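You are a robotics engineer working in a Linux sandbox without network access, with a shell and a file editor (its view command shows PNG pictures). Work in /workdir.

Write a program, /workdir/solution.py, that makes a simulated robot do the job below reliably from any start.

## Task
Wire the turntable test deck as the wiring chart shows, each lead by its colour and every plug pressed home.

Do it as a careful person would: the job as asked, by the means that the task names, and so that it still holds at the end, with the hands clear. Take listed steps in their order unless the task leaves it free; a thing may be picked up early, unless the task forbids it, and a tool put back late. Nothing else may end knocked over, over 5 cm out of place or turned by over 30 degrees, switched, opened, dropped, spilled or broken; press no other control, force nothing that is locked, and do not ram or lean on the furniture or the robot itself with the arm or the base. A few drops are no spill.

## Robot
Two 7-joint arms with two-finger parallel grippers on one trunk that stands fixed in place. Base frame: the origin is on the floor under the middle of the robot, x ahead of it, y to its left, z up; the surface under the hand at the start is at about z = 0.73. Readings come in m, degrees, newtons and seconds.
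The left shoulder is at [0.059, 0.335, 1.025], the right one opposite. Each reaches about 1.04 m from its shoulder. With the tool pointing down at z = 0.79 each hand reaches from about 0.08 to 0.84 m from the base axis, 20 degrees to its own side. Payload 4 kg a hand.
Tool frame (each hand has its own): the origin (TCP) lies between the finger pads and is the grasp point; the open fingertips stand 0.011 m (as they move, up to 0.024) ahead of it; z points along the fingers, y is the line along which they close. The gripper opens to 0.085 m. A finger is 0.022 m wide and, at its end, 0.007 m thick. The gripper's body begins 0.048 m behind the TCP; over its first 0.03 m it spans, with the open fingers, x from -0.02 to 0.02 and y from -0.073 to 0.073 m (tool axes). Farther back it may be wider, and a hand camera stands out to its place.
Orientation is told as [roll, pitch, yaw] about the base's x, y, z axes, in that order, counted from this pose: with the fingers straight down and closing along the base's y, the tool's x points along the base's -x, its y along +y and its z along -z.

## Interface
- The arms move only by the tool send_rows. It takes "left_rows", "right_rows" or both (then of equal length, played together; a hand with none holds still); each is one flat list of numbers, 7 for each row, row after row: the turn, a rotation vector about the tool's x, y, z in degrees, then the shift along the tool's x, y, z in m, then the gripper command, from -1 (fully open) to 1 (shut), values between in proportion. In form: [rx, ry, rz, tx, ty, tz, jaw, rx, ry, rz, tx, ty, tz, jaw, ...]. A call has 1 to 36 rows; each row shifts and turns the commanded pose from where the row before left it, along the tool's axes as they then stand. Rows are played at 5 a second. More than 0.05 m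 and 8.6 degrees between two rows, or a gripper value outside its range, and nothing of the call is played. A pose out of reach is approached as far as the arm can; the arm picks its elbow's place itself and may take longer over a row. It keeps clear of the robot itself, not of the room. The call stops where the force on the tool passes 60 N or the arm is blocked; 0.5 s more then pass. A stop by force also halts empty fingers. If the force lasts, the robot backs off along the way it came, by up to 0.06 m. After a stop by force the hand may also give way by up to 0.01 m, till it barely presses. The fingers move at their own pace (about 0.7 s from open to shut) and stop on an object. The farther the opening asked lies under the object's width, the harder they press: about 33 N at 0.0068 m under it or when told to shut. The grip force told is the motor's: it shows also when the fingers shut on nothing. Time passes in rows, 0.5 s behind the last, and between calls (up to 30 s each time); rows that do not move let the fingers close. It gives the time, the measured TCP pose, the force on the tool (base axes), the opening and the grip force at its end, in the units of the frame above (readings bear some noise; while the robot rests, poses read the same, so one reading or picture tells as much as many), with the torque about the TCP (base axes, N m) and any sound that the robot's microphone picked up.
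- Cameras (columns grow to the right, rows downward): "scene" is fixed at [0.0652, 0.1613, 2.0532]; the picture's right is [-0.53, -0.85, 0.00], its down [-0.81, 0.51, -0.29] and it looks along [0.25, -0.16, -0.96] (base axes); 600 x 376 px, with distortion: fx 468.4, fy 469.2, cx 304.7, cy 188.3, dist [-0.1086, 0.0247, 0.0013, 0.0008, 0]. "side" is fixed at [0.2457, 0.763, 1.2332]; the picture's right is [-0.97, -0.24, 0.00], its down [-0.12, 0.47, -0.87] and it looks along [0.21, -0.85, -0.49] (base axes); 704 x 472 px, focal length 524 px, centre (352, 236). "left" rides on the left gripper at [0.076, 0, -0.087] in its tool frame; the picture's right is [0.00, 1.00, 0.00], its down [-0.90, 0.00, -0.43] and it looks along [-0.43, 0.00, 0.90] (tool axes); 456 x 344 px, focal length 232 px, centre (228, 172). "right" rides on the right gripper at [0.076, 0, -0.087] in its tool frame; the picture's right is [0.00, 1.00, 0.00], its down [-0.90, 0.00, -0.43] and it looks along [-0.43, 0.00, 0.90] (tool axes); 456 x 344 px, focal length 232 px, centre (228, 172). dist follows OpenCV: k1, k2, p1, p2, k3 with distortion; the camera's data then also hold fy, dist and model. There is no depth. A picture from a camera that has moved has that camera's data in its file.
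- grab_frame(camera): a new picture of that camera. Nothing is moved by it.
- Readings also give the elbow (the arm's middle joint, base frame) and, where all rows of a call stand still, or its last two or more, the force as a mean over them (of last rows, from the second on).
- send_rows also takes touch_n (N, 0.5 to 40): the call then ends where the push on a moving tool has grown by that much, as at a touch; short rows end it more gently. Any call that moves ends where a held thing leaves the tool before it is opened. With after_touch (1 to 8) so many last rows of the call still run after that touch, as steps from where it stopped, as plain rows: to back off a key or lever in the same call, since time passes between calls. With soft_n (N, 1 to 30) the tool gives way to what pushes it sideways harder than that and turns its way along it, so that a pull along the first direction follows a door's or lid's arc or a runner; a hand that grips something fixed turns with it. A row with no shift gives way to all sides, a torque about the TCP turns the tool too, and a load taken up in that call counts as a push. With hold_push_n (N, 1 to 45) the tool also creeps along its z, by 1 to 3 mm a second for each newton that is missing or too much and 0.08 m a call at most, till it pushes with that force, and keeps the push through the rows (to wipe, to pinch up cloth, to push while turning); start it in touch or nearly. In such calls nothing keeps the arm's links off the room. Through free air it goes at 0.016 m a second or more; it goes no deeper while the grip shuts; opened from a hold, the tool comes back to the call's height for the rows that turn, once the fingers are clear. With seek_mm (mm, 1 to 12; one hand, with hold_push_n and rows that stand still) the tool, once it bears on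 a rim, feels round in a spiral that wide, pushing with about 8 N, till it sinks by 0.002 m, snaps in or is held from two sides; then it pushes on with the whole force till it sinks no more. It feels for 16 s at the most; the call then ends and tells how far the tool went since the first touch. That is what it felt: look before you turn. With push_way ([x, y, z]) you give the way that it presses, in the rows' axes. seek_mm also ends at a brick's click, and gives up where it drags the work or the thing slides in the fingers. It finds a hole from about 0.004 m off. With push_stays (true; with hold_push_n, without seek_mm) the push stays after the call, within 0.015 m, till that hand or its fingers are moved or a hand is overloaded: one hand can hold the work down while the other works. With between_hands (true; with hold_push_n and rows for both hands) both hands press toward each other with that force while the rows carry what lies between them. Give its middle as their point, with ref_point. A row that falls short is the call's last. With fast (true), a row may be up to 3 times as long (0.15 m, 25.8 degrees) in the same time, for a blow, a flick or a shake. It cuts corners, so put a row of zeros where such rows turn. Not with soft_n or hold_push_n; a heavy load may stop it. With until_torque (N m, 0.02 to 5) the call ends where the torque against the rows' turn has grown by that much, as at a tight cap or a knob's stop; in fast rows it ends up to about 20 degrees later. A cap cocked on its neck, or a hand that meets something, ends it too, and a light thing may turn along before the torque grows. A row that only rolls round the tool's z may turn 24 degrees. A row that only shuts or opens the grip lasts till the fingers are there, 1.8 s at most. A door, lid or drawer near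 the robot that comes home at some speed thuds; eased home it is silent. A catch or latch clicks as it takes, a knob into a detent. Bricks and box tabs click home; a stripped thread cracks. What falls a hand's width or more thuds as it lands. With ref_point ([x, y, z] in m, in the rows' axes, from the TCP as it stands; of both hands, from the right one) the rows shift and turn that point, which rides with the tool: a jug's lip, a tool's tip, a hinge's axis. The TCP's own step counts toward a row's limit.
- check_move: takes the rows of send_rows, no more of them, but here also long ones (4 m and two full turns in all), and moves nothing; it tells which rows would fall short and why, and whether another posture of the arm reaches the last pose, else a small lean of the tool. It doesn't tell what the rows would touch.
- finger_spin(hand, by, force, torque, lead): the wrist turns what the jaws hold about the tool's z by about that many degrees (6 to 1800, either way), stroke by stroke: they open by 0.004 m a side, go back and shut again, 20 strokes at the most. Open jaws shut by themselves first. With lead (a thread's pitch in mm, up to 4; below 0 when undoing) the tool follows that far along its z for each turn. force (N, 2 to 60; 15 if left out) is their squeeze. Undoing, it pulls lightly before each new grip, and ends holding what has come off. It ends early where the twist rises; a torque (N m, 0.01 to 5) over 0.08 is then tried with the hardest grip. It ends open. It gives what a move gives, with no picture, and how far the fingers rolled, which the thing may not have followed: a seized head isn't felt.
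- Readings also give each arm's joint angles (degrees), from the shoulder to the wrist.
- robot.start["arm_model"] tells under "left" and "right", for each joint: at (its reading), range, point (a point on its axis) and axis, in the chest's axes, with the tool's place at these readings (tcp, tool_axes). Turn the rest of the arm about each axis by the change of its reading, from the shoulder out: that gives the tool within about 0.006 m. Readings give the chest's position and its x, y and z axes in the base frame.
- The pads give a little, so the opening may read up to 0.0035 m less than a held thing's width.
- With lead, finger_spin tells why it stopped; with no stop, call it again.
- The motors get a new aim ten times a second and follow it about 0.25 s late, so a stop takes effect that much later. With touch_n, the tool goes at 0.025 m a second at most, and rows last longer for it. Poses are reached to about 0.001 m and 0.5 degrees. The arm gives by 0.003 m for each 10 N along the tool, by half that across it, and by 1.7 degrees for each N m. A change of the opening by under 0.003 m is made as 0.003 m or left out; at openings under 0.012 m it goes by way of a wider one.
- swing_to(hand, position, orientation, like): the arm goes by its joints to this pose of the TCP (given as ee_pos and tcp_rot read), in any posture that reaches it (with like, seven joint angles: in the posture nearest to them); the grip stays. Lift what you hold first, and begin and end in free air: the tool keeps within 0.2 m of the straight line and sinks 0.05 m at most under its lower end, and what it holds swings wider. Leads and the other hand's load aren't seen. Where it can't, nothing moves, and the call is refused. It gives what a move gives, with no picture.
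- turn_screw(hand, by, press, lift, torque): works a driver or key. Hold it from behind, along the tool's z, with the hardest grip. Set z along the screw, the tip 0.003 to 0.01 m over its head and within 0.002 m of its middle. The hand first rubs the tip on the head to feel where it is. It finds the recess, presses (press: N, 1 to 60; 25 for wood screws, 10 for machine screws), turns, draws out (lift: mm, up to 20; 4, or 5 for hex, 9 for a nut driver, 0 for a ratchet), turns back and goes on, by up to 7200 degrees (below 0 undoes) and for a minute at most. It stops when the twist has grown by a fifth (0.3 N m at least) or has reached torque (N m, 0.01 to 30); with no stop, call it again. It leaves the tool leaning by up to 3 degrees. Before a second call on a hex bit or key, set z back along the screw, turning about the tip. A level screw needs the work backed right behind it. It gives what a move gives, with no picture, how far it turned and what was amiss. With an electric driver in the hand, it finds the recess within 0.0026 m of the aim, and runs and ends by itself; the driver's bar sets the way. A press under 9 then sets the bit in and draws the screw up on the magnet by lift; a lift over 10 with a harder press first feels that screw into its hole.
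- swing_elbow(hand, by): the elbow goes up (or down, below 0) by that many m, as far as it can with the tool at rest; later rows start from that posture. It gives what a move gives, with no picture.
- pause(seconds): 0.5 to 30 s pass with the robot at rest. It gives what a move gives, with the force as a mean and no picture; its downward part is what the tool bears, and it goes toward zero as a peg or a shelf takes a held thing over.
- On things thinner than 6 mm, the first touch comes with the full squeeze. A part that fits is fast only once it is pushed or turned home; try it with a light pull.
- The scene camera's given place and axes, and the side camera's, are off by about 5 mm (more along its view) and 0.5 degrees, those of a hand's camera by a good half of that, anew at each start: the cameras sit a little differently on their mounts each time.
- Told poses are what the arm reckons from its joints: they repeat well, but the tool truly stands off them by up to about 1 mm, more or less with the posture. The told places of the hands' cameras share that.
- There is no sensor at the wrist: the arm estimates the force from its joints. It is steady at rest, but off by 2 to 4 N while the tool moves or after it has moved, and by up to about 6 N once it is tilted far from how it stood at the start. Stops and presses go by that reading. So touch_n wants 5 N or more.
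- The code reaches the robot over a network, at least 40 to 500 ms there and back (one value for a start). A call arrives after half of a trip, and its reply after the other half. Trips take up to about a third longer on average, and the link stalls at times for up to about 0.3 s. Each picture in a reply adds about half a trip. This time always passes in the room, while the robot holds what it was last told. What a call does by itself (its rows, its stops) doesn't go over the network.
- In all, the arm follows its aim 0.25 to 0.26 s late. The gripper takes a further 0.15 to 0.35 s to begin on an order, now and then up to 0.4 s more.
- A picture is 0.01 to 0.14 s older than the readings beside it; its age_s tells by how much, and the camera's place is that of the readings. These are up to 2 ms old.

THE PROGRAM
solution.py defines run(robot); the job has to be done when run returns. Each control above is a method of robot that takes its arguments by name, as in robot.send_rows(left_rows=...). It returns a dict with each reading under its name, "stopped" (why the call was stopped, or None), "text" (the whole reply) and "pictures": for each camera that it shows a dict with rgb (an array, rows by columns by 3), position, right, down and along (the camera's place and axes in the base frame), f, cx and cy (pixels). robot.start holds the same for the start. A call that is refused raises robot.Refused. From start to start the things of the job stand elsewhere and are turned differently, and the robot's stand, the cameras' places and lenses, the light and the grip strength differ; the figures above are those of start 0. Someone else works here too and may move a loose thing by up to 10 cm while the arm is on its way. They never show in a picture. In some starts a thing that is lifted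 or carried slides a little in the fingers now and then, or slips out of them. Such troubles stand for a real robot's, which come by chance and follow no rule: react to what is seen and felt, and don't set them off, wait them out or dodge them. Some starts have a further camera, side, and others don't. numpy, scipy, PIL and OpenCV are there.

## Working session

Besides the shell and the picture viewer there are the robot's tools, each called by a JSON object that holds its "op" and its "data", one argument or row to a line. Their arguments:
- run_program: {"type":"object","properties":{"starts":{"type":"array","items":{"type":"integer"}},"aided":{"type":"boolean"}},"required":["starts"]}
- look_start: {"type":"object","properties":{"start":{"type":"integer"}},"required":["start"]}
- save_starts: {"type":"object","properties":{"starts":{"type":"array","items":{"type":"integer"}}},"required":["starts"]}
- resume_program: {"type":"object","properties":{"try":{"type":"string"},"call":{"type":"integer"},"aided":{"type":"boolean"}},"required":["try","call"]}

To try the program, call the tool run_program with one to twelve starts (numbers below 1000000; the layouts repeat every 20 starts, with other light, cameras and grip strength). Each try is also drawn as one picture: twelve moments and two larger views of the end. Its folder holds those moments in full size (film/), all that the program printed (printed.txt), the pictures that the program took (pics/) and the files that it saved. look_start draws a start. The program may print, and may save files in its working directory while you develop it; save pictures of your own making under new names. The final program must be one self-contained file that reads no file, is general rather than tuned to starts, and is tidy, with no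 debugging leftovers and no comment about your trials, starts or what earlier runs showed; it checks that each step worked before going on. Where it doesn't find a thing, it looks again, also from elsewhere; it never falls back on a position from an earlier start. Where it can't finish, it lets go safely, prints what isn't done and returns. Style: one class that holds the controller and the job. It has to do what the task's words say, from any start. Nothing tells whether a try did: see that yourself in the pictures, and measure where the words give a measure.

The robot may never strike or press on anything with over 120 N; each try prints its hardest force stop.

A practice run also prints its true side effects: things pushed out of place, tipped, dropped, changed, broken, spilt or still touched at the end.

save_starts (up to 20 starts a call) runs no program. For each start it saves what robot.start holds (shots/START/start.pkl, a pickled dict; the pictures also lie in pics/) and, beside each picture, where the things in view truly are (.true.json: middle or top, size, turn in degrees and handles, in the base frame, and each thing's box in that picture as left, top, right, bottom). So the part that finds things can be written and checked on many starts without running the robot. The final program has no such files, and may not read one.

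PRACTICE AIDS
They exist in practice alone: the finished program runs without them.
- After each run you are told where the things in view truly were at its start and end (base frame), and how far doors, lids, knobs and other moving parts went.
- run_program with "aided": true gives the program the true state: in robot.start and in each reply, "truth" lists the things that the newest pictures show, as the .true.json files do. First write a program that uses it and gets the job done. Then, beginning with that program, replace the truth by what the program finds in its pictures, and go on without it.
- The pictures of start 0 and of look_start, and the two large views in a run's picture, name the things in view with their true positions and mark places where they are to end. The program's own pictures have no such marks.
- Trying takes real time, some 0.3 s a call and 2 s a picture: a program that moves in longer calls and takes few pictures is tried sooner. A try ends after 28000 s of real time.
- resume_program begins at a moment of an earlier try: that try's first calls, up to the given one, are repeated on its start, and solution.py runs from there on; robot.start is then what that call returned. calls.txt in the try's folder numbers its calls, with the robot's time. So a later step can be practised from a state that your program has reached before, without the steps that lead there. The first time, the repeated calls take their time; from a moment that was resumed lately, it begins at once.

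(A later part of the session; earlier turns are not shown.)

```bash
cd /workdir && sed -n 420,800p dev/core.py
```

```text
        parked = PARKED[hand]
        if self.is_at(hand, parked):
            return
        self.lift(hand)
        self.jaw[hand] = -1.0
        between = self.raised(self.gateway(parked, self.pose[hand]), 0.04)
        if self.in_reach(hand, [between, parked]):
            self.move(hand, between, parked)
        usual = np.radians(PARKED_JOINTS)
        elbow = np.linalg.norm(self.chain(hand, usual)[2][3] - self.reading[f"{hand}_elbow"])
        if elbow > 0.07 or np.abs(self.joints(hand) - usual)[3:].max() > 0.5 or not self.is_at(hand, parked):
            self.note("swing", hand, round(elbow, 3))
            if not self.swing(hand, parked, usual):
                self.move(hand, between)
                self.swing(hand, parked, usual)
            self.move(hand, parked)
        self.parked[hand] = self.joints(hand)

    def take_turn(self, hand):
        for other in SIDES:
            if other != hand:
                self.park(other)

    def visit(self, hand, pose):
        """Takes a picture from a pose, if the hand can get there."""
        self.take_turn(hand)
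        ways = self.overhead(self.pose[hand], pose)
        if not self.rehearse(hand, self.joints(hand), self.pose[hand], ways, self.height_map(), WIDE):
            return []
        if not self.in_reach(hand, ways):
            return []
        if not self.move(hand, *ways):
            raise Trouble(f"the {hand} hand was stopped: {self.reading['stopped']}")
        return [self.look(hand)]

    # ---- pictures

    def look(self, hand):
        picture = self.robot.grab_frame(camera=hand)["pictures"][hand]
        u, _, v = np.linalg.svd(np.array([picture["right"], picture["down"], picture["along"]]).T)
        return SimpleNamespace(hand=hand, rgb=np.asarray(picture["rgb"], np.float32), axes=u @ v,
                               place=np.array(picture["position"]), f=picture["f"], tints=None,
                               centre=np.array([picture["cx"], picture["cy"]]) - 0.5,
                               gap=self.reading[f"{hand}_finger_gap"])

    @staticmethod
    def unhidden(view):
        """1 for the pixels that the fingers leave free, else 0."""
        rows, columns = np.indices(view.rgb.shape[:2])
        between = abs(columns - view.centre[0]) < view.f * (view.gap / 2 - 0.002) / 0.135
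        return ((rows < FREE_ROWS) | (between & (rows < 300))).astype(np.float32)

    def viewpoint(self, target, pitch, yaw, distance):
        """The pose that shows a point in the part of the picture that the fingers leave free."""
        pose = np.array([0, 0, 0, pitch, yaw], float)
        pose[:3] = target - self.turn(pose) @ (CAMERA + distance * np.array([-0.2, 0, 0.98]))
        return pose

    def project(self, view, points, mount=None):
        mount = self.mount[view.hand] if mount is None else mount
        seen = ((points - view.place) @ view.axes - mount[:3]) @ cv2.Rodrigues(mount[3:])[0]
        return seen[..., :2] / np.maximum(seen[..., 2:], 0.01) * view.f + view.centre

    @staticmethod
    def sample(image, pixels, outside=0.0):
        flat = pixels.astype(np.float32).reshape(-1, pixels.shape[-2], 2)
        return cv2.remap(image, flat, None, cv2.INTER_LINEAR, borderValue=outside).reshape(pixels.shape[:-1])

    def best_frame(self, evidence, xs, ys, yaws):
        """The level frame in which a thing's marks (view, image, points, weights) fit best."""
        grid = np.stack(np.meshgrid(xs, ys, [0.0], indexing="ij"), -1).reshape(-1, 1, 3)
        best, frame = -np.inf, None
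        for yaw in np.radians(yaws):
            score = sum(self.sample(image, self.project(view, grid + self.placed((0, 0, yaw), points))) @ weights
                        for view, image, points, weights in evidence)
            score = cv2.GaussianBlur(score.reshape(len(xs), len(ys)), (0, 0), 1.0).ravel()
            if score.max() > best:
                best, frame = score.max(), np.array([*grid[score.argmax(), 0, :2], yaw])
        return frame, best

    # ---- the deck

    def find_deck(self, views):
        points, weights = [], []
        for offset, weight in ((-0.006, 1), (0.006, -1)):
            a, b = DECK_HALF[0] + offset, DECK_HALF[1] + offset
            for t in np.linspace(-0.9, 0.9, 8):
                points += [(x, y, DECK_TOP) for x, y in ((a, t * b), (-a, t * b), (t * a, b), (t * a, -b))]
                weights += [weight / 128] * 4
        inside = [(a * DECK_HALF[0], b * DECK_HALF[1], DECK_TOP)
                  for a in np.linspace(-0.8, 0.8, 5) for b in np.linspace(-0.85, 0.85, 6)]
        points, weights = points + inside, weights + [0.5 / len(inside)] * len(inside)
        evidence = []
        for view in views:
            logs = np.log(cv2.GaussianBlur(view.rgb, (0, 0), 1) + 6)
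            blueness = logs[..., 2] - logs[..., 0]
            table = np.median(blueness[:200][blueness[:200] > 0.15])
            grey = np.clip((table - blueness) / 0.25, 0, 1) * 2 - 1
            grey[FREE_ROWS:] = 0
            evidence.append((view, grey, points, np.array(weights)))
        return self.best_frame(evidence, np.arange(0.33, 0.67, 0.003), np.arange(-0.25, 0.25, 0.003), range(-15, 16, 3))

    def find_holes(self, view, radius):
        """The pixels of the sockets' holes, which may all lie that far from where they are expected."""
        x, y = np.mgrid[-140:141, -140:141] * 0.00025
        disc = np.clip(np.hypot(x, y)[112:-112, 112:-112] * 1000 - 2.5, 0, 1).astype(np.float32)
        grey = view.rgb.mean(2)
        pixels, matches = {}, {}
        for name in SOCKETS:
            patch = self.project(view, self.socket(name) + np.stack([x, y, 0 * x], -1))
            match = cv2.matchTemplate(self.sample(grey, patch, 128.0), disc, cv2.TM_CCOEFF_NORMED)
            pixels[name] = u, v = np.moveaxis(patch[28:-28, 28:-28], -1, 0)
            matches[name] = match * ((u > 8) & (u < grey.shape[1] - 8) & (v > 8) & (v < FREE_ROWS))
        x, y = x[28:-28, 28:-28], y[28:-28, 28:-28]
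        agreement = sum(cv2.dilate(np.maximum(match - 0.6, 0), np.ones((13, 13))) for match in matches.values())
        common = np.argmax(cv2.GaussianBlur(agreement, (0, 0), 3) * (np.hypot(x, y) < radius))
        near = np.hypot(x - x.flat[common], y - y.flat[common]) < 0.004
        best = {name: np.argmax(match * near) for name, match in matches.items()}
        return {name: np.array([axis.flat[i] for axis in pixels[name]])
                for name, i in best.items() if matches[name].flat[i] > 0.8}

    def calibrate(self, views):
        """Fits the deck's place and the cameras' seats on their mounts to the sockets' holes."""
        doubt = np.tile(np.repeat([0.003, 0.005], 3), 2)
        for radius in (0.026, 0.002):
            found = [(view, self.find_holes(view, radius)) for view in views]
            sights = [(view, name, pixel) for view, holes in found if len(holes) > 2 for name, pixel in holes.items()]
            if min(sum(view.hand == hand for view, _, _ in sights) for hand in SIDES) < 10:
                return False

            def misfit(x):
                mounts = dict(zip(SIDES, x[3:].reshape(2, 6)))
                errors = [self.project(view, self.placed(x, [*SOCKETS[name], SOCKET_TOP]), mounts[view.hand]) - pixel
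                          for view, name, pixel in sights]
                return np.r_[np.ravel(errors) / 0.5, x[3:] / doubt]

            fit = least_squares(misfit, np.concatenate([self.deck, *self.mount.values()]), loss="soft_l1", x_scale=0.001)
            self.deck, self.mount = fit.x[:3], dict(zip(SIDES, fit.x[3:].reshape(2, 6)))
        self.note("calibrated", len(sights), np.median(np.abs(fit.fun)), self.deck)
        return np.median(np.abs(fit.fun)) < 2

    def study_deck(self, attempt):
        """Finds the deck and its sockets; each further attempt looks from a little elsewhere."""
        if attempt:
            self.stand_back()
        views = []
        for hand, side in SIDES.items():
            pose = np.array([0.47 - 0.04 * attempt, 0.2 * side, 1.06 + 0.03 * attempt, 10 - 4 * attempt, 0])
            self.go(hand, *self.overhead(self.pose[hand], pose))
            views.append(self.look(hand))
            self.park(hand)
        self.deck, score = self.find_deck(views)
        if score < 0.5:
            raise Trouble("the deck was not found")
        self.map_bench()
        for view in views:
            self.tints(view)
        middle = self.placed(self.deck, [0, 0, SOCKET_TOP])
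        views = []
        for hand, side in SIDES.items():
            for pitch, yaw, distance in ((10, 0, 0.24), (-10, 70, 0.24), (-5, 140, 0.26), (-25, 10, 0.23)):
                views += self.visit(hand, self.viewpoint(middle, pitch - 6 * attempt, (yaw + 12 * attempt) * side, distance))
        if not self.calibrate(views):
            raise Trouble("the sockets were not found")

    # ---- the chart

    @staticmethod
    def on_chart(points):
        """Where points of the deck's plan are drawn on the chart's sloping face, in the chart's frame."""
        points = np.asarray(points) * CHART_SCALE
        up = (points[..., 0] + CHART_MIDDLE) / np.hypot(CHART_RUN, CHART_HEIGHT)
        return np.stack([up * CHART_RUN, points[..., 1], TABLE + up * CHART_HEIGHT], -1)

    def find_chart(self, views):
        """The chart's frame, from the parts and terminals that are printed on it."""
        points, weights = [], []
        ring = np.array([(np.cos(angle), np.sin(angle)) for angle in np.radians(range(20, 380, 45))])
        discs = [(at, 0.004, 0.011, 1) for at in SOCKETS.values()]
        discs += [(ROUND_PARTS[0][:2], 0.018, 0.031, 3), (ROUND_PARTS[2][:2], 0.009, 0.018, 2)]
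        for middle, inner, outer, weight in discs:
            points += [*(middle + inner * ring), *(middle + outer * ring)]
            weights += [weight] * len(ring) + [-weight] * len(ring)
        points, weights = self.on_chart(points), np.array(weights) / np.sum(np.maximum(weights, 0))
        evidence = []
        for view in views:
            light = np.log(cv2.GaussianBlur(view.rgb.min(2), (0, 0), 1) + 6)
            paper = cv2.morphologyEx(light, cv2.MORPH_CLOSE, np.ones((55, 55)))
            evidence.append((view, np.clip((paper - light) / 0.5, 0, 1) * self.unhidden(view), points, weights / len(views)))
        frame, _ = self.best_frame(evidence, self.deck[0] + np.arange(0.05, 0.4, 0.006),
                                   self.deck[1] + np.arange(-0.25, 0.25, 0.006), range(-32, 33, 4))
        near = np.arange(-0.014, 0.015, 0.002)
        return self.best_frame(evidence, frame[0] + near, frame[1] + near, np.degrees(frame[2]) + np.arange(-5, 5.5))

    def read_wiring(self, view):
        """For each colour, the two terminals that the chart joins with it."""
        wiring = {}
        for colour in COLOURS:
            tint = cv2.dilate(self.tints(view)[colour], np.ones((5, 5)))
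            shown = {}
            for pair in combinations(SOCKETS, 2):
                line = self.placed(self.chart, self.on_chart(np.linspace(SOCKETS[pair[0]], SOCKETS[pair[1]], 20)))
                along = self.sample(tint, self.project(view, line[None]))[0]
                shown[pair] = min(along[0], along[-1], along.mean())
            wiring[colour] = max(shown, key=shown.get)
            if shown[wiring[colour]] < 0.6:
                raise Trouble(f"the chart's {colour} line was not read")
        if len({name for pair in wiring.values() for name in pair}) < 2 * len(wiring):
            raise Trouble("the chart was not read")
        return wiring

    def study_chart(self, attempt):
        hand = "left" if attempt % 2 else "right"
        self.chart = None
        views = self.visit(hand, np.array([0.42 - 0.02 * attempt, self.deck[1], 1.05, -42, 0]))
        if not views:
            raise Trouble("the chart could not be looked at")
        frame, _ = self.find_chart(views)
        middle = self.placed(frame, self.on_chart([0, 0]))
        pose = self.viewpoint(middle, -45, np.degrees(frame[2]) / 2, 0.38)
        views += self.visit(hand, self.raised(pose, max(0, TRAVEL - pose[2])))
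        self.chart, score = self.find_chart(views[-1:])
        self.note("chart", self.chart, score)
        if score < 0.35:
            raise Trouble("the chart was not found")
        self.wiring = self.read_wiring(views[-1])

    # ---- the plugs

    def tints(self, view):
        """How much each pixel shows each lead's colour, judged against the bench's own colour."""
        if view.tints is None:
            def ramp(values, none, full):
                return np.clip((values - none) / (full - none), 0, 1)

            free = self.unhidden(view)
            logs = np.log(view.rgb + 6)
            pixels = self.project(view, self.bench[None])
            seen = self.sample(free, pixels)[0] > 0.99
            if seen.sum() > 40:
                self.bench_colour[view.hand] = np.median(logs[tuple(np.rint(pixels[0, seen, ::-1].T).astype(int))], 0)
            red, green, blue = np.moveaxis(logs - self.bench_colour[view.hand], -1, 0)
            warm, cool = red - green, blue - green
            bare = (free * (np.hypot(warm, cool) < 0.1) * (abs(blue) < 0.55)).astype(np.float32)
            dark = blue - cv2.GaussianBlur(bare * blue, (0, 0), 14) / (cv2.GaussianBlur(bare, (0, 0), 14) + 0.01)
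            glossy = ramp(cv2.morphologyEx(dark, cv2.MORPH_OPEN, np.ones((21, 21))), -0.35, -0.55) * ramp(dark, 0.5, 0.3)
            grey = ramp(warm - cool, 0.05, 0.22) * np.maximum(ramp(dark, -0.05, -0.25), glossy)
            tints = {"red": ramp(warm, 0.3, 0.75) * ramp(cool, -0.75, -0.45),
                     "yellow": ramp(cool, -0.3, -0.8) * ramp(warm, 0.75, 0.55),
                     "blue": ramp(cool - warm, 0.1, 0.42),
                     "black": np.maximum(grey, ramp(dark, -0.75, -1.15))
                     * ramp(warm, 0.5, 0.35) * ramp(cool, -0.55, -0.35) * ramp(cool - warm, 0.25, 0.1),
                     "any": np.maximum(np.hypot(warm, cool) > 0.2, dark < -0.75)}
            view.tints = {colour: (tint * free).astype(np.float32) for colour, tint in tints.items()}
        return view.tints

    def top_view(self, views, colour, level):
        """The map of a colour on a level plane, as the pictures together show it."""
        points = np.dstack([self.cells, np.full(MAP_SHAPE, level)])
        total, weight = np.zeros(MAP_SHAPE), np.full(MAP_SHAPE, 1e-9)
        for view in views:
            pixels = self.project(view, points)
            rays = points - view.place
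            sharpness = self.sample(self.unhidden(view), pixels) * (rays[..., 2] / np.sum(rays ** 2, -1)) ** 4
            total += sharpness * self.sample(self.tints(view)[colour], pixels)
            weight += sharpness
        return (total / weight).astype(np.float32)

    def plug_shapes(self, top, level):
        """The places where a colour's map has the outline of a plug, the likeliest first."""
        x, y = np.mgrid[-17:18, -17:18] * MAP_CELL
        scores = []
        for yaw in np.radians(np.arange(0, 360, 15)):
            back, side = x * np.cos(yaw) + y * np.sin(yaw), abs(y * np.cos(yaw) - x * np.sin(yaw))
            body = (abs(back) < 0.012) & (side < 0.0055)
            tail = (back > 0.015) & (back < 0.032) & (side < 0.002)
            flanks = (back > -0.02) & (back < 0.026) & (side > 0.0105) & (side < 0.015)
            front = (back > -0.028) & (back < -0.018) & (side < 0.006)
            kernel = sum(weight * part / part.sum() for weight, part in ((0.85, body), (0.25, tail), (-0.9, flanks), (-0.3, front)))
            scores.append(cv2.filter2D(top, -1, kernel.astype(np.float32)))
        best, way = np.max(scores, 0), np.argmax(scores, 0)
        peaks = np.argwhere((best > 0.45) & (best == cv2.dilate(best, np.ones((9, 9)))))
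        return sorted(((best[i, j], np.array([*self.cells[i, j], level, 0, way[i, j] * 15.0])) for i, j in peaks),
                      key=lambda shape: -shape[0])

    def plug_parts(self, plug, roll):
        """The corners of a plug's body and of the cone behind it."""
        axes = self.turn(plug * [1, 1, 1, -1, 1]) @ cv2.Rodrigues(np.radians([roll, 0.0, 0.0]))[0]
        return [part @ axes.T + plug[:3] for part in self.plug_model]

    def outside(self, view, parts, pixels):
        """How far each pixel lies outside the picture of the convex parts."""
        distances = []
        for part in parts:
            corners = self.project(view, part)
            corners = corners[cv2.convexHull(corners.astype(np.float32), returnPoints=False).ravel()]
            normals = (np.roll(corners, -1, 0) - corners) @ [[0, -1], [1, 0]]
            normals /= np.linalg.norm(normals, axis=1, keepdims=True) + 1e-9
            distances.append(np.max(pixels @ normals.T - np.sum(normals * corners, 1), 1))
        return np.min(distances, 0)

    def fit_plug(self, views, colour, guess, doubt):
        """The lying plug whose outline suits the pictures best, and how well it does, from 0 to 1.

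        The doubt is that of the guess's height and dip.  The plug's roll and the blur's spread are fitted along.
        """
        windows, shown = [], []
        for view in views:
            middle = self.project(view, guess[:3] - 0.005 * self.pointing(guess))
            reach = view.f * 0.030 / ((guess[:3] - view.place) @ view.axes[:, 2])
            rows, columns = np.nonzero(self.unhidden(view))
            near = np.hypot(columns - middle[0], rows - middle[1]) < reach
            if near.sum() > 1.5 * reach ** 2:
                windows.append((view, np.stack([columns[near], rows[near]], 1)))
                shown.append(self.tints(view)[colour][rows[near], columns[near]])
        if not windows:
            return guess, 0.0
        shown = np.concatenate(shown)
        floor = DECK_TOP if self.over_deck(guess[:3]) else TABLE
        expected, doubt = np.r_[guess, 0, 0], np.array([0.02, 0.02, *doubt, 60, 60, 0.3])

        def covers(parts, spread):
            distances = np.concatenate([self.outside(view, parts, pixels) for view, pixels in windows])
            return 0.5 - 0.5 * np.tanh((distances - spread) / 1.1)

        def misfit(x):
            parts = self.plug_parts(x[:5], x[5])
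            sunk = floor - min(parts[0][:, 2].min(), x[2] - (BODY / 2 + PIN) * np.sin(np.radians(x[3])) - 0.002)
            return np.r_[covers(parts, x[6]) - shown, (x - expected) / doubt, sunk / (0.0002 if sunk > 0 else 0.001)]

        fits = [least_squares(misfit, np.r_[guess, roll, 0], x_scale=[0.001, 0.001, 0.001, 3, 3, 10, 0.5], max_nfev=25,
                              ftol=1e-3) for roll in (-15, 15)]
        x = min(fits, key=lambda fit: fit.cost).x
        parts = self.plug_parts(x[:5], x[5])
        inner = covers(parts, 0) ** 2
        rim = np.maximum(covers([x[:3] + (parts[0] - x[:3]) * 1.5], x[6]) - covers(parts, x[6]), 0) ** 2
        return x[:5], float(inner @ shown / (inner.sum() + 1e-6) - rim @ shown / (rim.sum() + 1e-6))

    def cord_behind(self, views, colour, plug):
        """How plainly the pictures show a cord that leaves a plug's rear end, from 0 to 1."""
        fan = np.array([[plug[:3] - back * self.pointing(plug + [0, 0, 0, 0, turn]) for turn in range(-24, 25, 2)]
                        for back in (0.030, 0.034, 0.038)])
        shown = [self.sample(self.tints(view)[colour], self.project(view, fan)).max(1) for view in views]
        return np.mean(shown) if shown else 0.0

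    def survey(self, shift=0.0):
        """Looks over the bench from above and maps the cords, the lying plugs and the other things."""
        views = []
        for hand, side in SIDES.items():
            for out, pitch in ((0.30 - 2 * shift, 10), (0.19 - 2 * shift, -10)):
                at = self.placed(self.deck, [-0.08 + shift, out * side, 1.07])
                views += self.visit(hand, np.array([*at, pitch, 0]))
        if not views:
            raise Trouble("the bench could not be looked over")
        self.things[:], self.lying = False, {}
        fixed = self.height_map().near > TABLE + 0.001
        on_bench = ~fixed & (self.cells[..., 0] > self.deck[0] - BENCH_EDGE + 0.006)
        covered = (self.top_view(views, "any", TABLE + 0.005) > 0.5) & on_bench
        covered &= cv2.dilate(fixed.astype(np.uint8), np.ones((21, 21))) == 0
        solid = cv2.morphologyEx(covered.astype(np.uint8), cv2.MORPH_OPEN, np.ones((9, 9)))
        _, labels, stats, _ = cv2.connectedComponentsWithStats(solid)
        self.things = (solid > 0) & (stats[labels, cv2.CC_STAT_AREA] * MAP_CELL ** 2 > 0.0011)
        on_bench &= cv2.dilate(self.things.astype(np.uint8), np.ones((15, 15))) == 0
        on_bench &= abs(self.cells[..., 1] - self.deck[1]) < 0.56
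        for colour in COLOURS:
            self.cords[colour] = self.top_view(views, colour, TABLE + 0.002) * on_bench
            if self.open_sockets(colour):
                self.lying[colour] = self.find_plugs(views, colour, TABLE, on_bench)
        return views

    def find_plugs(self, views, colour, floor, where):
        """The loose plugs of a colour that lie on a level, the surest first."""
        shapes = self.plug_shapes(self.top_view(views, colour, floor + 0.008), floor + THICK / 2)
        guesses = [guess for _, guess in shapes if self.cell_values(where, guess[:3])][:5]
        fits = [self.fit_plug(views, colour, guess, (0.002, 5)) for guess in guesses]
        plugs = []
        for plug, quality in sorted(fits, key=lambda fit: -fit[1]):
            if quality > 0.5 and all(np.linalg.norm(plug[:3] - other[:3]) > 0.02 for other in plugs):
                plugs.append(plug)
        self.note("found", colour, [(np.round(plug, 3).tolist(), round(quality, 2)) for plug, quality in fits])
        return plugs[:len(self.open_sockets(colour))]
```

```bash
cd /workdir && sed -n 800,1130p dev/core.py
```

```text
        return plugs[:len(self.open_sockets(colour))]

    def inspect(self, colour):
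        """Looks closely at the lying plugs of a colour, from two sides, and keeps those that are plugs indeed."""
        rough, sure = self.lying[colour], []
        while rough:
            group = [plug for plug in rough if np.linalg.norm(plug[:3] - rough[0][:3]) < 0.07]
            rough = [plug for plug in rough if np.linalg.norm(plug[:3] - rough[0][:3]) >= 0.07]
            middle = np.mean(group, 0)[:3]
            hand = "left" if middle[1] > 0 else "right"
            views = []
            for pitch, yaw, distance in ((12, 0, 0.24), (-25, 0, 0.22), (-22, 90, 0.23), (40, 0, 0.25), (38, 90, 0.25),
                                         (-22, 140, 0.23), (-8, 45, 0.28), (0, 0, 0.33)):
                if len(views) < 3:
                    views += self.visit(hand, self.viewpoint(middle, pitch, yaw * SIDES[hand], distance))
            for guess in group:
                backwards = guess + np.r_[0.006 * self.pointing(guess), -2 * guess[3], 180]
                fits = [self.fit_plug(views, colour, start, (0.004, 10)) for start in (guess, backwards)]
                plug, quality = max(fits, key=lambda fit: fit[1] + 0.15 * self.cord_behind(views, colour, fit[0]))
                self.note("inspect", colour, np.round(plug, 4), [round(fit[1], 2) for fit in fits], self.error(colour, plug))
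                self.keep("close", colour, views)
                if quality > 0.55:
                    sure.append(plug)
        self.lying[colour] = sure
        return sure

    def locate(self, colour):
        """The loose plugs of a colour; if none is seen, looks from elsewhere, and on the deck and the bench's edge."""
        for shift in (0.0, 0.05, -0.04):
            views = self.survey(shift)
            if self.inspect(colour):
                break
        else:
            if len(self.open_sockets(colour)) == 2:
                on_deck = abs(self.height_map().near - DECK_TOP) < 0.001
                at_edge = abs(self.cells[..., 0] - self.deck[0] + BENCH_EDGE) < 0.015
                self.lying[colour] = (self.find_plugs(views, colour, DECK_TOP, on_deck)
                                      + self.find_plugs(views, colour, TABLE, at_edge))
                self.inspect(colour)
        for hand in SIDES:
            self.park(hand)
        return self.lying[colour]

    def off_white(self, view, points):
        """How much darker or more coloured than the deck a picture is at these points."""
        light = np.log(view.rgb.min(2) + 6)
        around = self.strip(points.mean(0), np.array([1.0, 0, 0]), 0.02, 0.02, 0.02)
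        white = np.percentile(self.sample(light, self.project(view, around)), 80)
        return self.sample(white - light, self.project(view, points[None]), 9.0)[0]

    def check_deck(self, attempt):
        """Looks at the deck from several sides; forgets and gives the plugs that no longer stand in their sockets."""
        middle = self.placed(self.deck, [0, 0, SOCKET_TOP])
        views = []
        for hand, side in SIDES.items():
            for pitch, yaw, distance in ((38, 60, 0.35), (-15, 140, 0.31)):
                views += self.visit(hand, self.viewpoint(middle, pitch * (1 - attempt / 5), yaw * side, distance))
        self.keep("deck", None, views)
        if len(views) < 2:
            raise Trouble("the deck could not be looked at")
        missing = []
        for name in list(self.seated):
            body = self.socket(name) + np.outer(np.linspace(0.008, BODY - 0.002, 9), [0, 0, 1])
            shown = [np.median(self.off_white(view, body)) for view in views
                     if self.sample(self.unhidden(view), self.project(view, body[None])).min() > 0.99]
            self.note("stands", name, np.round(np.median(shown), 2), len(shown))
            if shown and np.median(shown) < 0.5:
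                missing.append(self.seated.pop(name))
        return missing

    def cord_at_foot(self, views, name):
        """Whether a cord seems to come out from under a seated plug."""
        circle = np.array([(np.cos(angle), np.sin(angle), 0) for angle in np.radians(range(0, 360, 8))])
        ring = np.vstack([self.socket(name) + 0.011 * circle + [0, 0, rise] for rise in (0.0005, 0.002, 0.0035)])
        parts = [part for other, seat in self.seated.items()
                 for part in self.plug_parts(self.upright(other, seat.pose[4]), seat.roll)]
        for x, y, radius, top in ROUND_PARTS + [(x, y, max(sides), top) for x, y, *sides, top in SQUARE_PARTS]:
            parts.append(np.vstack([self.placed(self.deck, [x, y, z]) + radius * circle for z in (DECK_TOP, top)]))
        told = np.any([self.outside(view, parts, self.project(view, ring)) > 2 for view in views[1:]], 0)
        score = np.max(np.min([self.off_white(view, ring) for view in views], 0), where=told, initial=0)
        self.note("pinch", name, round(score, 2), self.error_seat(name))
        return score > 0.8

    def proudness(self, views, name):
        """How far a plug stands over its seat, from the edges around its shoulder."""
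        seat = self.seated[name]
        shifts = np.mgrid[-5:6, -5:6, -6:18:0.5].reshape(3, -1).T * 0.0005
        angles = np.radians(seat.pose[4] + seat.roll + np.arange(45, 360, 90))
        corners = self.socket(name) + np.c_[np.cos(angles), np.sin(angles), 0 * angles] * THICK / np.sqrt(2) + [0, 0, SHOULDER]
        score = -np.sum((shifts[:, :2] / 0.0045) ** 2, 1)
        for view in views:
            slopes = np.stack([cv2.Sobel(np.log(view.rgb + 6), -1, *order) / 8 for order in ((1, 0), (0, 1))], -1)
            columns = self.project(view, corners)[:, 0]
            edges = [(corners[i], corners[i - 1]) for i in range(4)]
            edges += [(corners[i], corners[i] - [0, 0, 0.012]) for i in (columns.argmin(), columns.argmax())]
            for ends in edges:
                du, dv = np.diff(self.project(view, np.array(ends)), axis=0)[0]
                across = np.minimum(np.linalg.norm(slopes @ [dv, -du], axis=2) / 4, np.hypot(du, dv) / 20)
                line = np.linspace(*ends, 12)[1:-1] + shifts[:, None]
                score += self.sample(across.astype(np.float32), self.project(view, line)).mean(1)
        self.note("proud", name, shifts[score.argmax(), 2] * 1000)
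        return shifts[score.argmax(), 2]

    # ---- planning

    def open_sockets(self, colour):
        return [name for name in self.wiring[colour] if name not in self.seated]

    def tried_near(self, step, name, angle):
        """The cost of trying a step again at about the same angle."""
        return sum(2 * np.exp(-(self.wrapped(angle - key[2]) / 30) ** 2) * count
                   for key, count in self.tried.items() if key[:2] == (step, name))

    def litter(self, points, but=None):
        """How much of the bench at these points is covered by cords."""
        return sum(np.mean(self.cell_values(cords, points)) for colour, cords in self.cords.items() if colour != but)

    def strip(self, middle, along, back, forth, half_width):
        """Points over a level rectangle."""
        a, b = np.meshgrid(np.arange(-back, forth, 0.003), np.arange(-half_width, half_width, 0.003))
        return middle + a[..., None] * along + b[..., None] * np.cross([0, 0, 1], along)

    def withdrawn(self, pose, by=0.04):
        return pose - by * np.r_[self.turn(pose)[:, 2], 0, 0]

    def hovering(self, grip):
        return self.raised(self.withdrawn(grip, 0.025), 0.025)

    def retreat(self, pose):
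        """The way off a seated plug: back along the fingers, then up."""
        back = self.withdrawn(pose)
        return [back, self.hovering(back) + [0, 0, 0.02, 3, 0], self.hovering(back) + [0, 0, 0.07, 10, 0]]

    def turns_for(self, hand, yaw):
        """The yaw as this wrist can reach it: the left one turns to the left, the right one to the right."""
        side = SIDES[hand]
        return side * ((side * yaw + 60) % 360 - 60)

    def landings(self, colour, source):
        """The ways to seat a lead's first plug so that the other trails on the bench, the best first."""
        room = self.height_map()
        raised = room.near > TABLE + 0.001
        for plug in self.lying.get(colour, []):
            raised &= np.linalg.norm(self.cells - plug[:2], axis=-1) > 0.025
        options = []
        for name, other in (self.wiring[colour], self.wiring[colour][::-1]):
            socket = self.socket(name)
            for way in range(-180, 180, 10):
                away = np.array([np.cos(np.radians(way)), np.sin(np.radians(way)), 0])
                rest = self.strip(socket + TRAIL * away, away, 0.05, 0.035, 0.035)
                run = self.strip(socket + TRAIL * away, away, 0, TOUCHDOWN - TRAIL + 0.04, 0.04)
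                blocked = np.mean(self.cell_values(raised, rest) | (rest[..., 0] < self.deck[0] - BENCH_EDGE))
                if blocked > 0.15:
                    continue
                cost = 20 * blocked + 10 * np.mean(self.cell_values(raised, run))
                cost += 2 * np.mean(run[..., 0] < self.deck[0] - BENCH_EDGE)
                cost += 40 * self.litter(rest, colour) + 20 * self.litter(run, colour)
                line = socket + np.outer(np.linspace(0.02, TRAIL, 30), away)
                cost += 2 * np.mean(self.cell_values(room.wide, line) > DECK_TOP + 0.013)
                cost += sum(1.5 * np.exp(-np.min(np.linalg.norm(line - self.socket(seated), axis=1)) ** 2 / 0.04 ** 2)
                            for seated in self.seated)
                transit = np.linspace(source, socket + TOUCHDOWN * away, 20)
                cost += 2 * np.linalg.norm((transit[-1] - source)[:2]) + 4 * np.mean([self.over_deck(at) for at in transit])
                cost += 1.5 * (SOCKETS[name][0] < SOCKETS[other][0])
                cost += self.tried_near("landing", name, way)
                options.append(SimpleNamespace(name=name, other=other, way=way, away=away, cost=cost))
        return sorted(options, key=lambda option: option.cost)

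    def workable_landings(self, colour, source):
        """The best few landings after which the trailing plug can be taken to its socket."""
        workable, examined = [], []
        for landing in self.landings(colour, source):
            if len(workable) >= 5 or len(examined) >= 12:
                break
            if any(other.name == landing.name and abs(self.wrapped(other.way - landing.way)) < 25 for other in examined):
                continue
            examined.append(landing)
            trailing = np.array([*(self.socket(landing.name) + TRAIL * landing.away)[:2], TABLE + 0.007, 0, landing.way + 180])
            self.seated[landing.name] = None
            route = self.plan_route(self.grips(trailing, SLANTS[:3]), [self.target(landing.other, self.socket(landing.name))], 30)
            del self.seated[landing.name]
            if route:
                landing.cost += route.cost / 2
                workable.append(landing)
        self.note("landings", [(each.name, each.way, round(each.cost, 2), each in workable) for each in examined])
        return workable

    @staticmethod
    def target(name, inward, aside=0.0, cost=0.0):
        """A socket for a plug that has nothing to land: it rises towards a point, and may come in from the side."""
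        return SimpleNamespace(name=name, way=None, away=None, inward=inward, aside=aside, cost=cost)

    def grips(self, seen, slants, flip=0):
        """Each grip by which a hand gets to a lying plug; with a flip of 180 it is taken as if it lay the other way round."""
        plug = np.r_[seen[:3], -seen[3] if flip else seen[3], seen[4] + flip]
        room = self.height_map(plug)
        along = self.pointing(plug * [1, 1, 1, 0, 1])
        beside = [self.strip(plug[:3] + side * np.cross([0, 0, 0.015], along), along, 0.012, 0.016, 0.007) for side in (1, -1)]
        grips = []
        for slant in slants:
            hold = self.nominal_hold(slant)
            for hand in SIDES:
                turned = np.r_[plug[:4], self.turns_for(hand, plug[4])]
                pose = self.grip_pose(turned, hold)
                gap = next((gap for gap in (0.028, 0.023, 0.018) if self.is_clear(room, pose, gap)), None)
                if gap is None:
                    continue
                ways = self.overhead(PARKED[hand], self.hovering(pose)) + [self.raised(pose, 0.02), pose]
                outcome = self.rehearse(hand, self.parked[hand], PARKED[hand], ways, room, gap)
                if outcome:
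                    key = ("grip", hand, slant, flip, *np.rint(plug[:2] / 0.03))
                    cost = outcome[1] + self.brushing(pose, gap) + (0.028 - gap) * 100 + abs(slant - 50) / 25
                    cost += 10 * self.litter(np.array(beside)) + 2 * self.tried[key]
                    grips.append(SimpleNamespace(hand=hand, seen=seen, flip=flip, plug=turned, hold=hold, pose=pose, gap=gap,
                                                 room=room, approach=ways, joints=outcome[0], cost=cost, key=key))
        return grips

    def grip_pose(self, plug, hold):
        """The tool's pose for taking a lying plug, with the fingers just off the bench."""
        pose = self.holding(plug, hold)
        lowest = self.hand_points(pose, THICK)[0][:, 2].min()
        return self.raised(pose, max(0, TABLE + 0.001 - lowest))

    def insertions(self, room, name, hold):
        """The tool's yaws at which a held plug can be pressed into a socket, each with its cost."""
        options = []
        for yaw in range(-180, 180, 15):
            pose = self.holding(self.upright(name, yaw), hold)
            if self.is_clear(room, self.raised(pose, -0.001), 0.022) and self.is_clear(room, self.withdrawn(pose), 0.022):
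                options.append((self.brushing(pose, 0.022) + abs(yaw) / 180 + self.tried_near("press", name, yaw), yaw))
        return options

    def carrying(self, plug, target, yaw, hold):
        """The tool's way from where a plug was taken to just over its socket.

        A first plug is lifted till the other hangs free, which is then set down and drawn towards the socket.
        A second plug goes over the cords that arch up from the deck.
        """
        over = self.upright(target.name, yaw, PIN + 0.04)
        if target.away is None:
            aside = np.r_[target.aside * self.turn(over)[:, 1], 0, 0]
            half = np.r_[0.55 * plug[:2] + 0.45 * target.inward[:2], CROSSING, (plug[3:] + over[3:]) / 2]
            plugs = [self.raised(plug, 0.04), half, self.raised(over + aside, CROSSING - over[2])]
            plugs += [self.raised(over + aside, -0.03), self.raised(over, -0.03)] if target.aside else [over]
        else:
            hang = 0.04 * np.array([np.cos(np.radians(yaw)), np.sin(np.radians(yaw)), 0])
            start = self.socket(target.name) + TOUCHDOWN * target.away - hang
            high = np.array([*start[:2], TABLE + 0.34, 60, yaw])
            lifted = np.array([*plug[:2], high[2], 45, plug[4]])
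            plugs = [self.raised(plug, 0.04), lifted, high, np.array([*start[:2], TABLE + 0.26, 70, yaw]), over]
        return [self.holding(at, hold) for at in plugs + [self.upright(target.name, yaw, PIN + 0.004)]]

    def routes(self, grips, targets):
        """Each way from one of the grips to one of the sockets, the likeliest first."""
        routes, insertions = [], {}
        for grip in grips:
            for target in targets:
                key = target.name, grip.hold.slant
                if key not in insertions:
                    insertions[key] = self.insertions(grip.room, target.name, grip.hold)
                for cost, yaw in insertions[key]:
                    yaw = self.turns_for(grip.hand, yaw)
                    across = 0 if target.way is None else abs(self.wrapped(yaw - target.way))
                    if across <= 125:
                        cost += grip.cost + target.cost + (across / 100) ** 2 + abs(yaw - grip.plug[4]) / 150
                        routes.append(SimpleNamespace(grip=grip, target=target, yaw=yaw, cost=cost))
        return sorted(routes, key=lambda route: route.cost)

    def plan_route(self, grips, targets, tries, ask=False):
        """The cheapest route that the arm can follow and leave again; with ask, the robot has to agree."""
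        best = None
        for route in self.routes(grips, targets)[:tries]:
            if best and route.cost >= best.cost:
                break
            grip = route.grip
            route.ways = self.carrying(grip.plug, route.target, route.yaw, grip.hold)
            pressed = self.holding(self.upright(route.target.name, route.yaw), grip.hold)
            whole = route.ways + [pressed] + self.retreat(pressed)
            outcome = self.rehearse(grip.hand, grip.joints, grip.pose, whole, grip.room, THICK)
            if outcome:
                route.cost += outcome[1]
                if (not best or route.cost < best.cost) and (not ask or self.in_reach(grip.hand, grip.approach + whole)):
                    best = route
        return best

    def targets_for(self, colour, source):
        """The sockets that a lead's next plug may go to."""
        taken = [name for name in self.wiring[colour] if name in self.seated]
        if taken:
            return [self.target(name, self.socket(taken[0])) for name in self.open_sockets(colour)]
        return self.workable_landings(colour, source)

    def free_spots(self, colour, room):
        """The places on the bench where a plug can be laid, within its cord's reach, each with its cost."""
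        partner = [self.socket(name) for name in self.wiring[colour] if name in self.seated]
        spots = []
        for x in np.arange(-0.20, 0.12, 0.02):
            for y in np.arange(-0.36, 0.37, 0.03):
                at = self.placed(self.deck, [x, y, TABLE + THICK / 2])
                yaw = 0.0
                if partner:
                    back = partner[0] - at
                    yaw = np.degrees(np.arctan2(back[1], back[0]))
                    if not 0.11 < np.hypot(*back[:2]) < TRAIL + 0.01:
                        continue
                for turn in (0, -35, 35):
                    spot = np.array([*at, 0, yaw + turn])
                    around = self.strip(at, self.pointing(spot), 0.05, 0.03, 0.03)
                    if (self.cell_values(room.near, around).max() < TABLE + 0.001
                            and self.is_clear(room, self.holding(spot, self.nominal_hold(SLANTS[1])), 0.04)):
                        spots.append((30 * self.litter(around, colour) + abs(turn) / (30 if partner else 100), spot))
        return spots

    def plan_laying(self, grips, colour):
        """A grip and the way to a free spot, if possible one from which the plug can be taken to a socket."""
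        options = []
        for cost, spot in self.free_spots(colour, grips[0].room):
            for grip in grips:
                laid = np.r_[spot[:4], self.turns_for(grip.hand, spot[4] + grip.flip)]
                crossing = np.mean([self.over_deck(at) for at in np.linspace(grip.plug[:3], spot[:3], 10)])
                effort = 5 * np.linalg.norm(spot[:3] - grip.plug[:3]) + abs(laid[4] - grip.plug[4]) / 120 + 3 * crossing
                options.append((cost + grip.cost + effort, grip, spot, laid))
        targets = self.targets_for(colour, grips[0].plug[:3])
        fallback, useless = (None, None), []
        for _, grip, spot, laid in sorted(options, key=lambda option: option[0])[:1500]:
            if any(np.all(np.abs(spot - other) < [0.05, 0.05, 1, 1, 30]) for other in useless):
                continue
            near = np.linalg.norm(spot[:2] - grip.plug[:2]) < 0.08
            level = max(grip.plug[2] + 0.02, TABLE + (0.04 if near else 0.11))
            plugs = [np.r_[grip.plug[:2], level, grip.plug[3:]], np.r_[laid[:2], level, laid[3:]], self.raised(laid, 0.001)]
            ways = [self.holding(plug, grip.hold) for plug in plugs]
```

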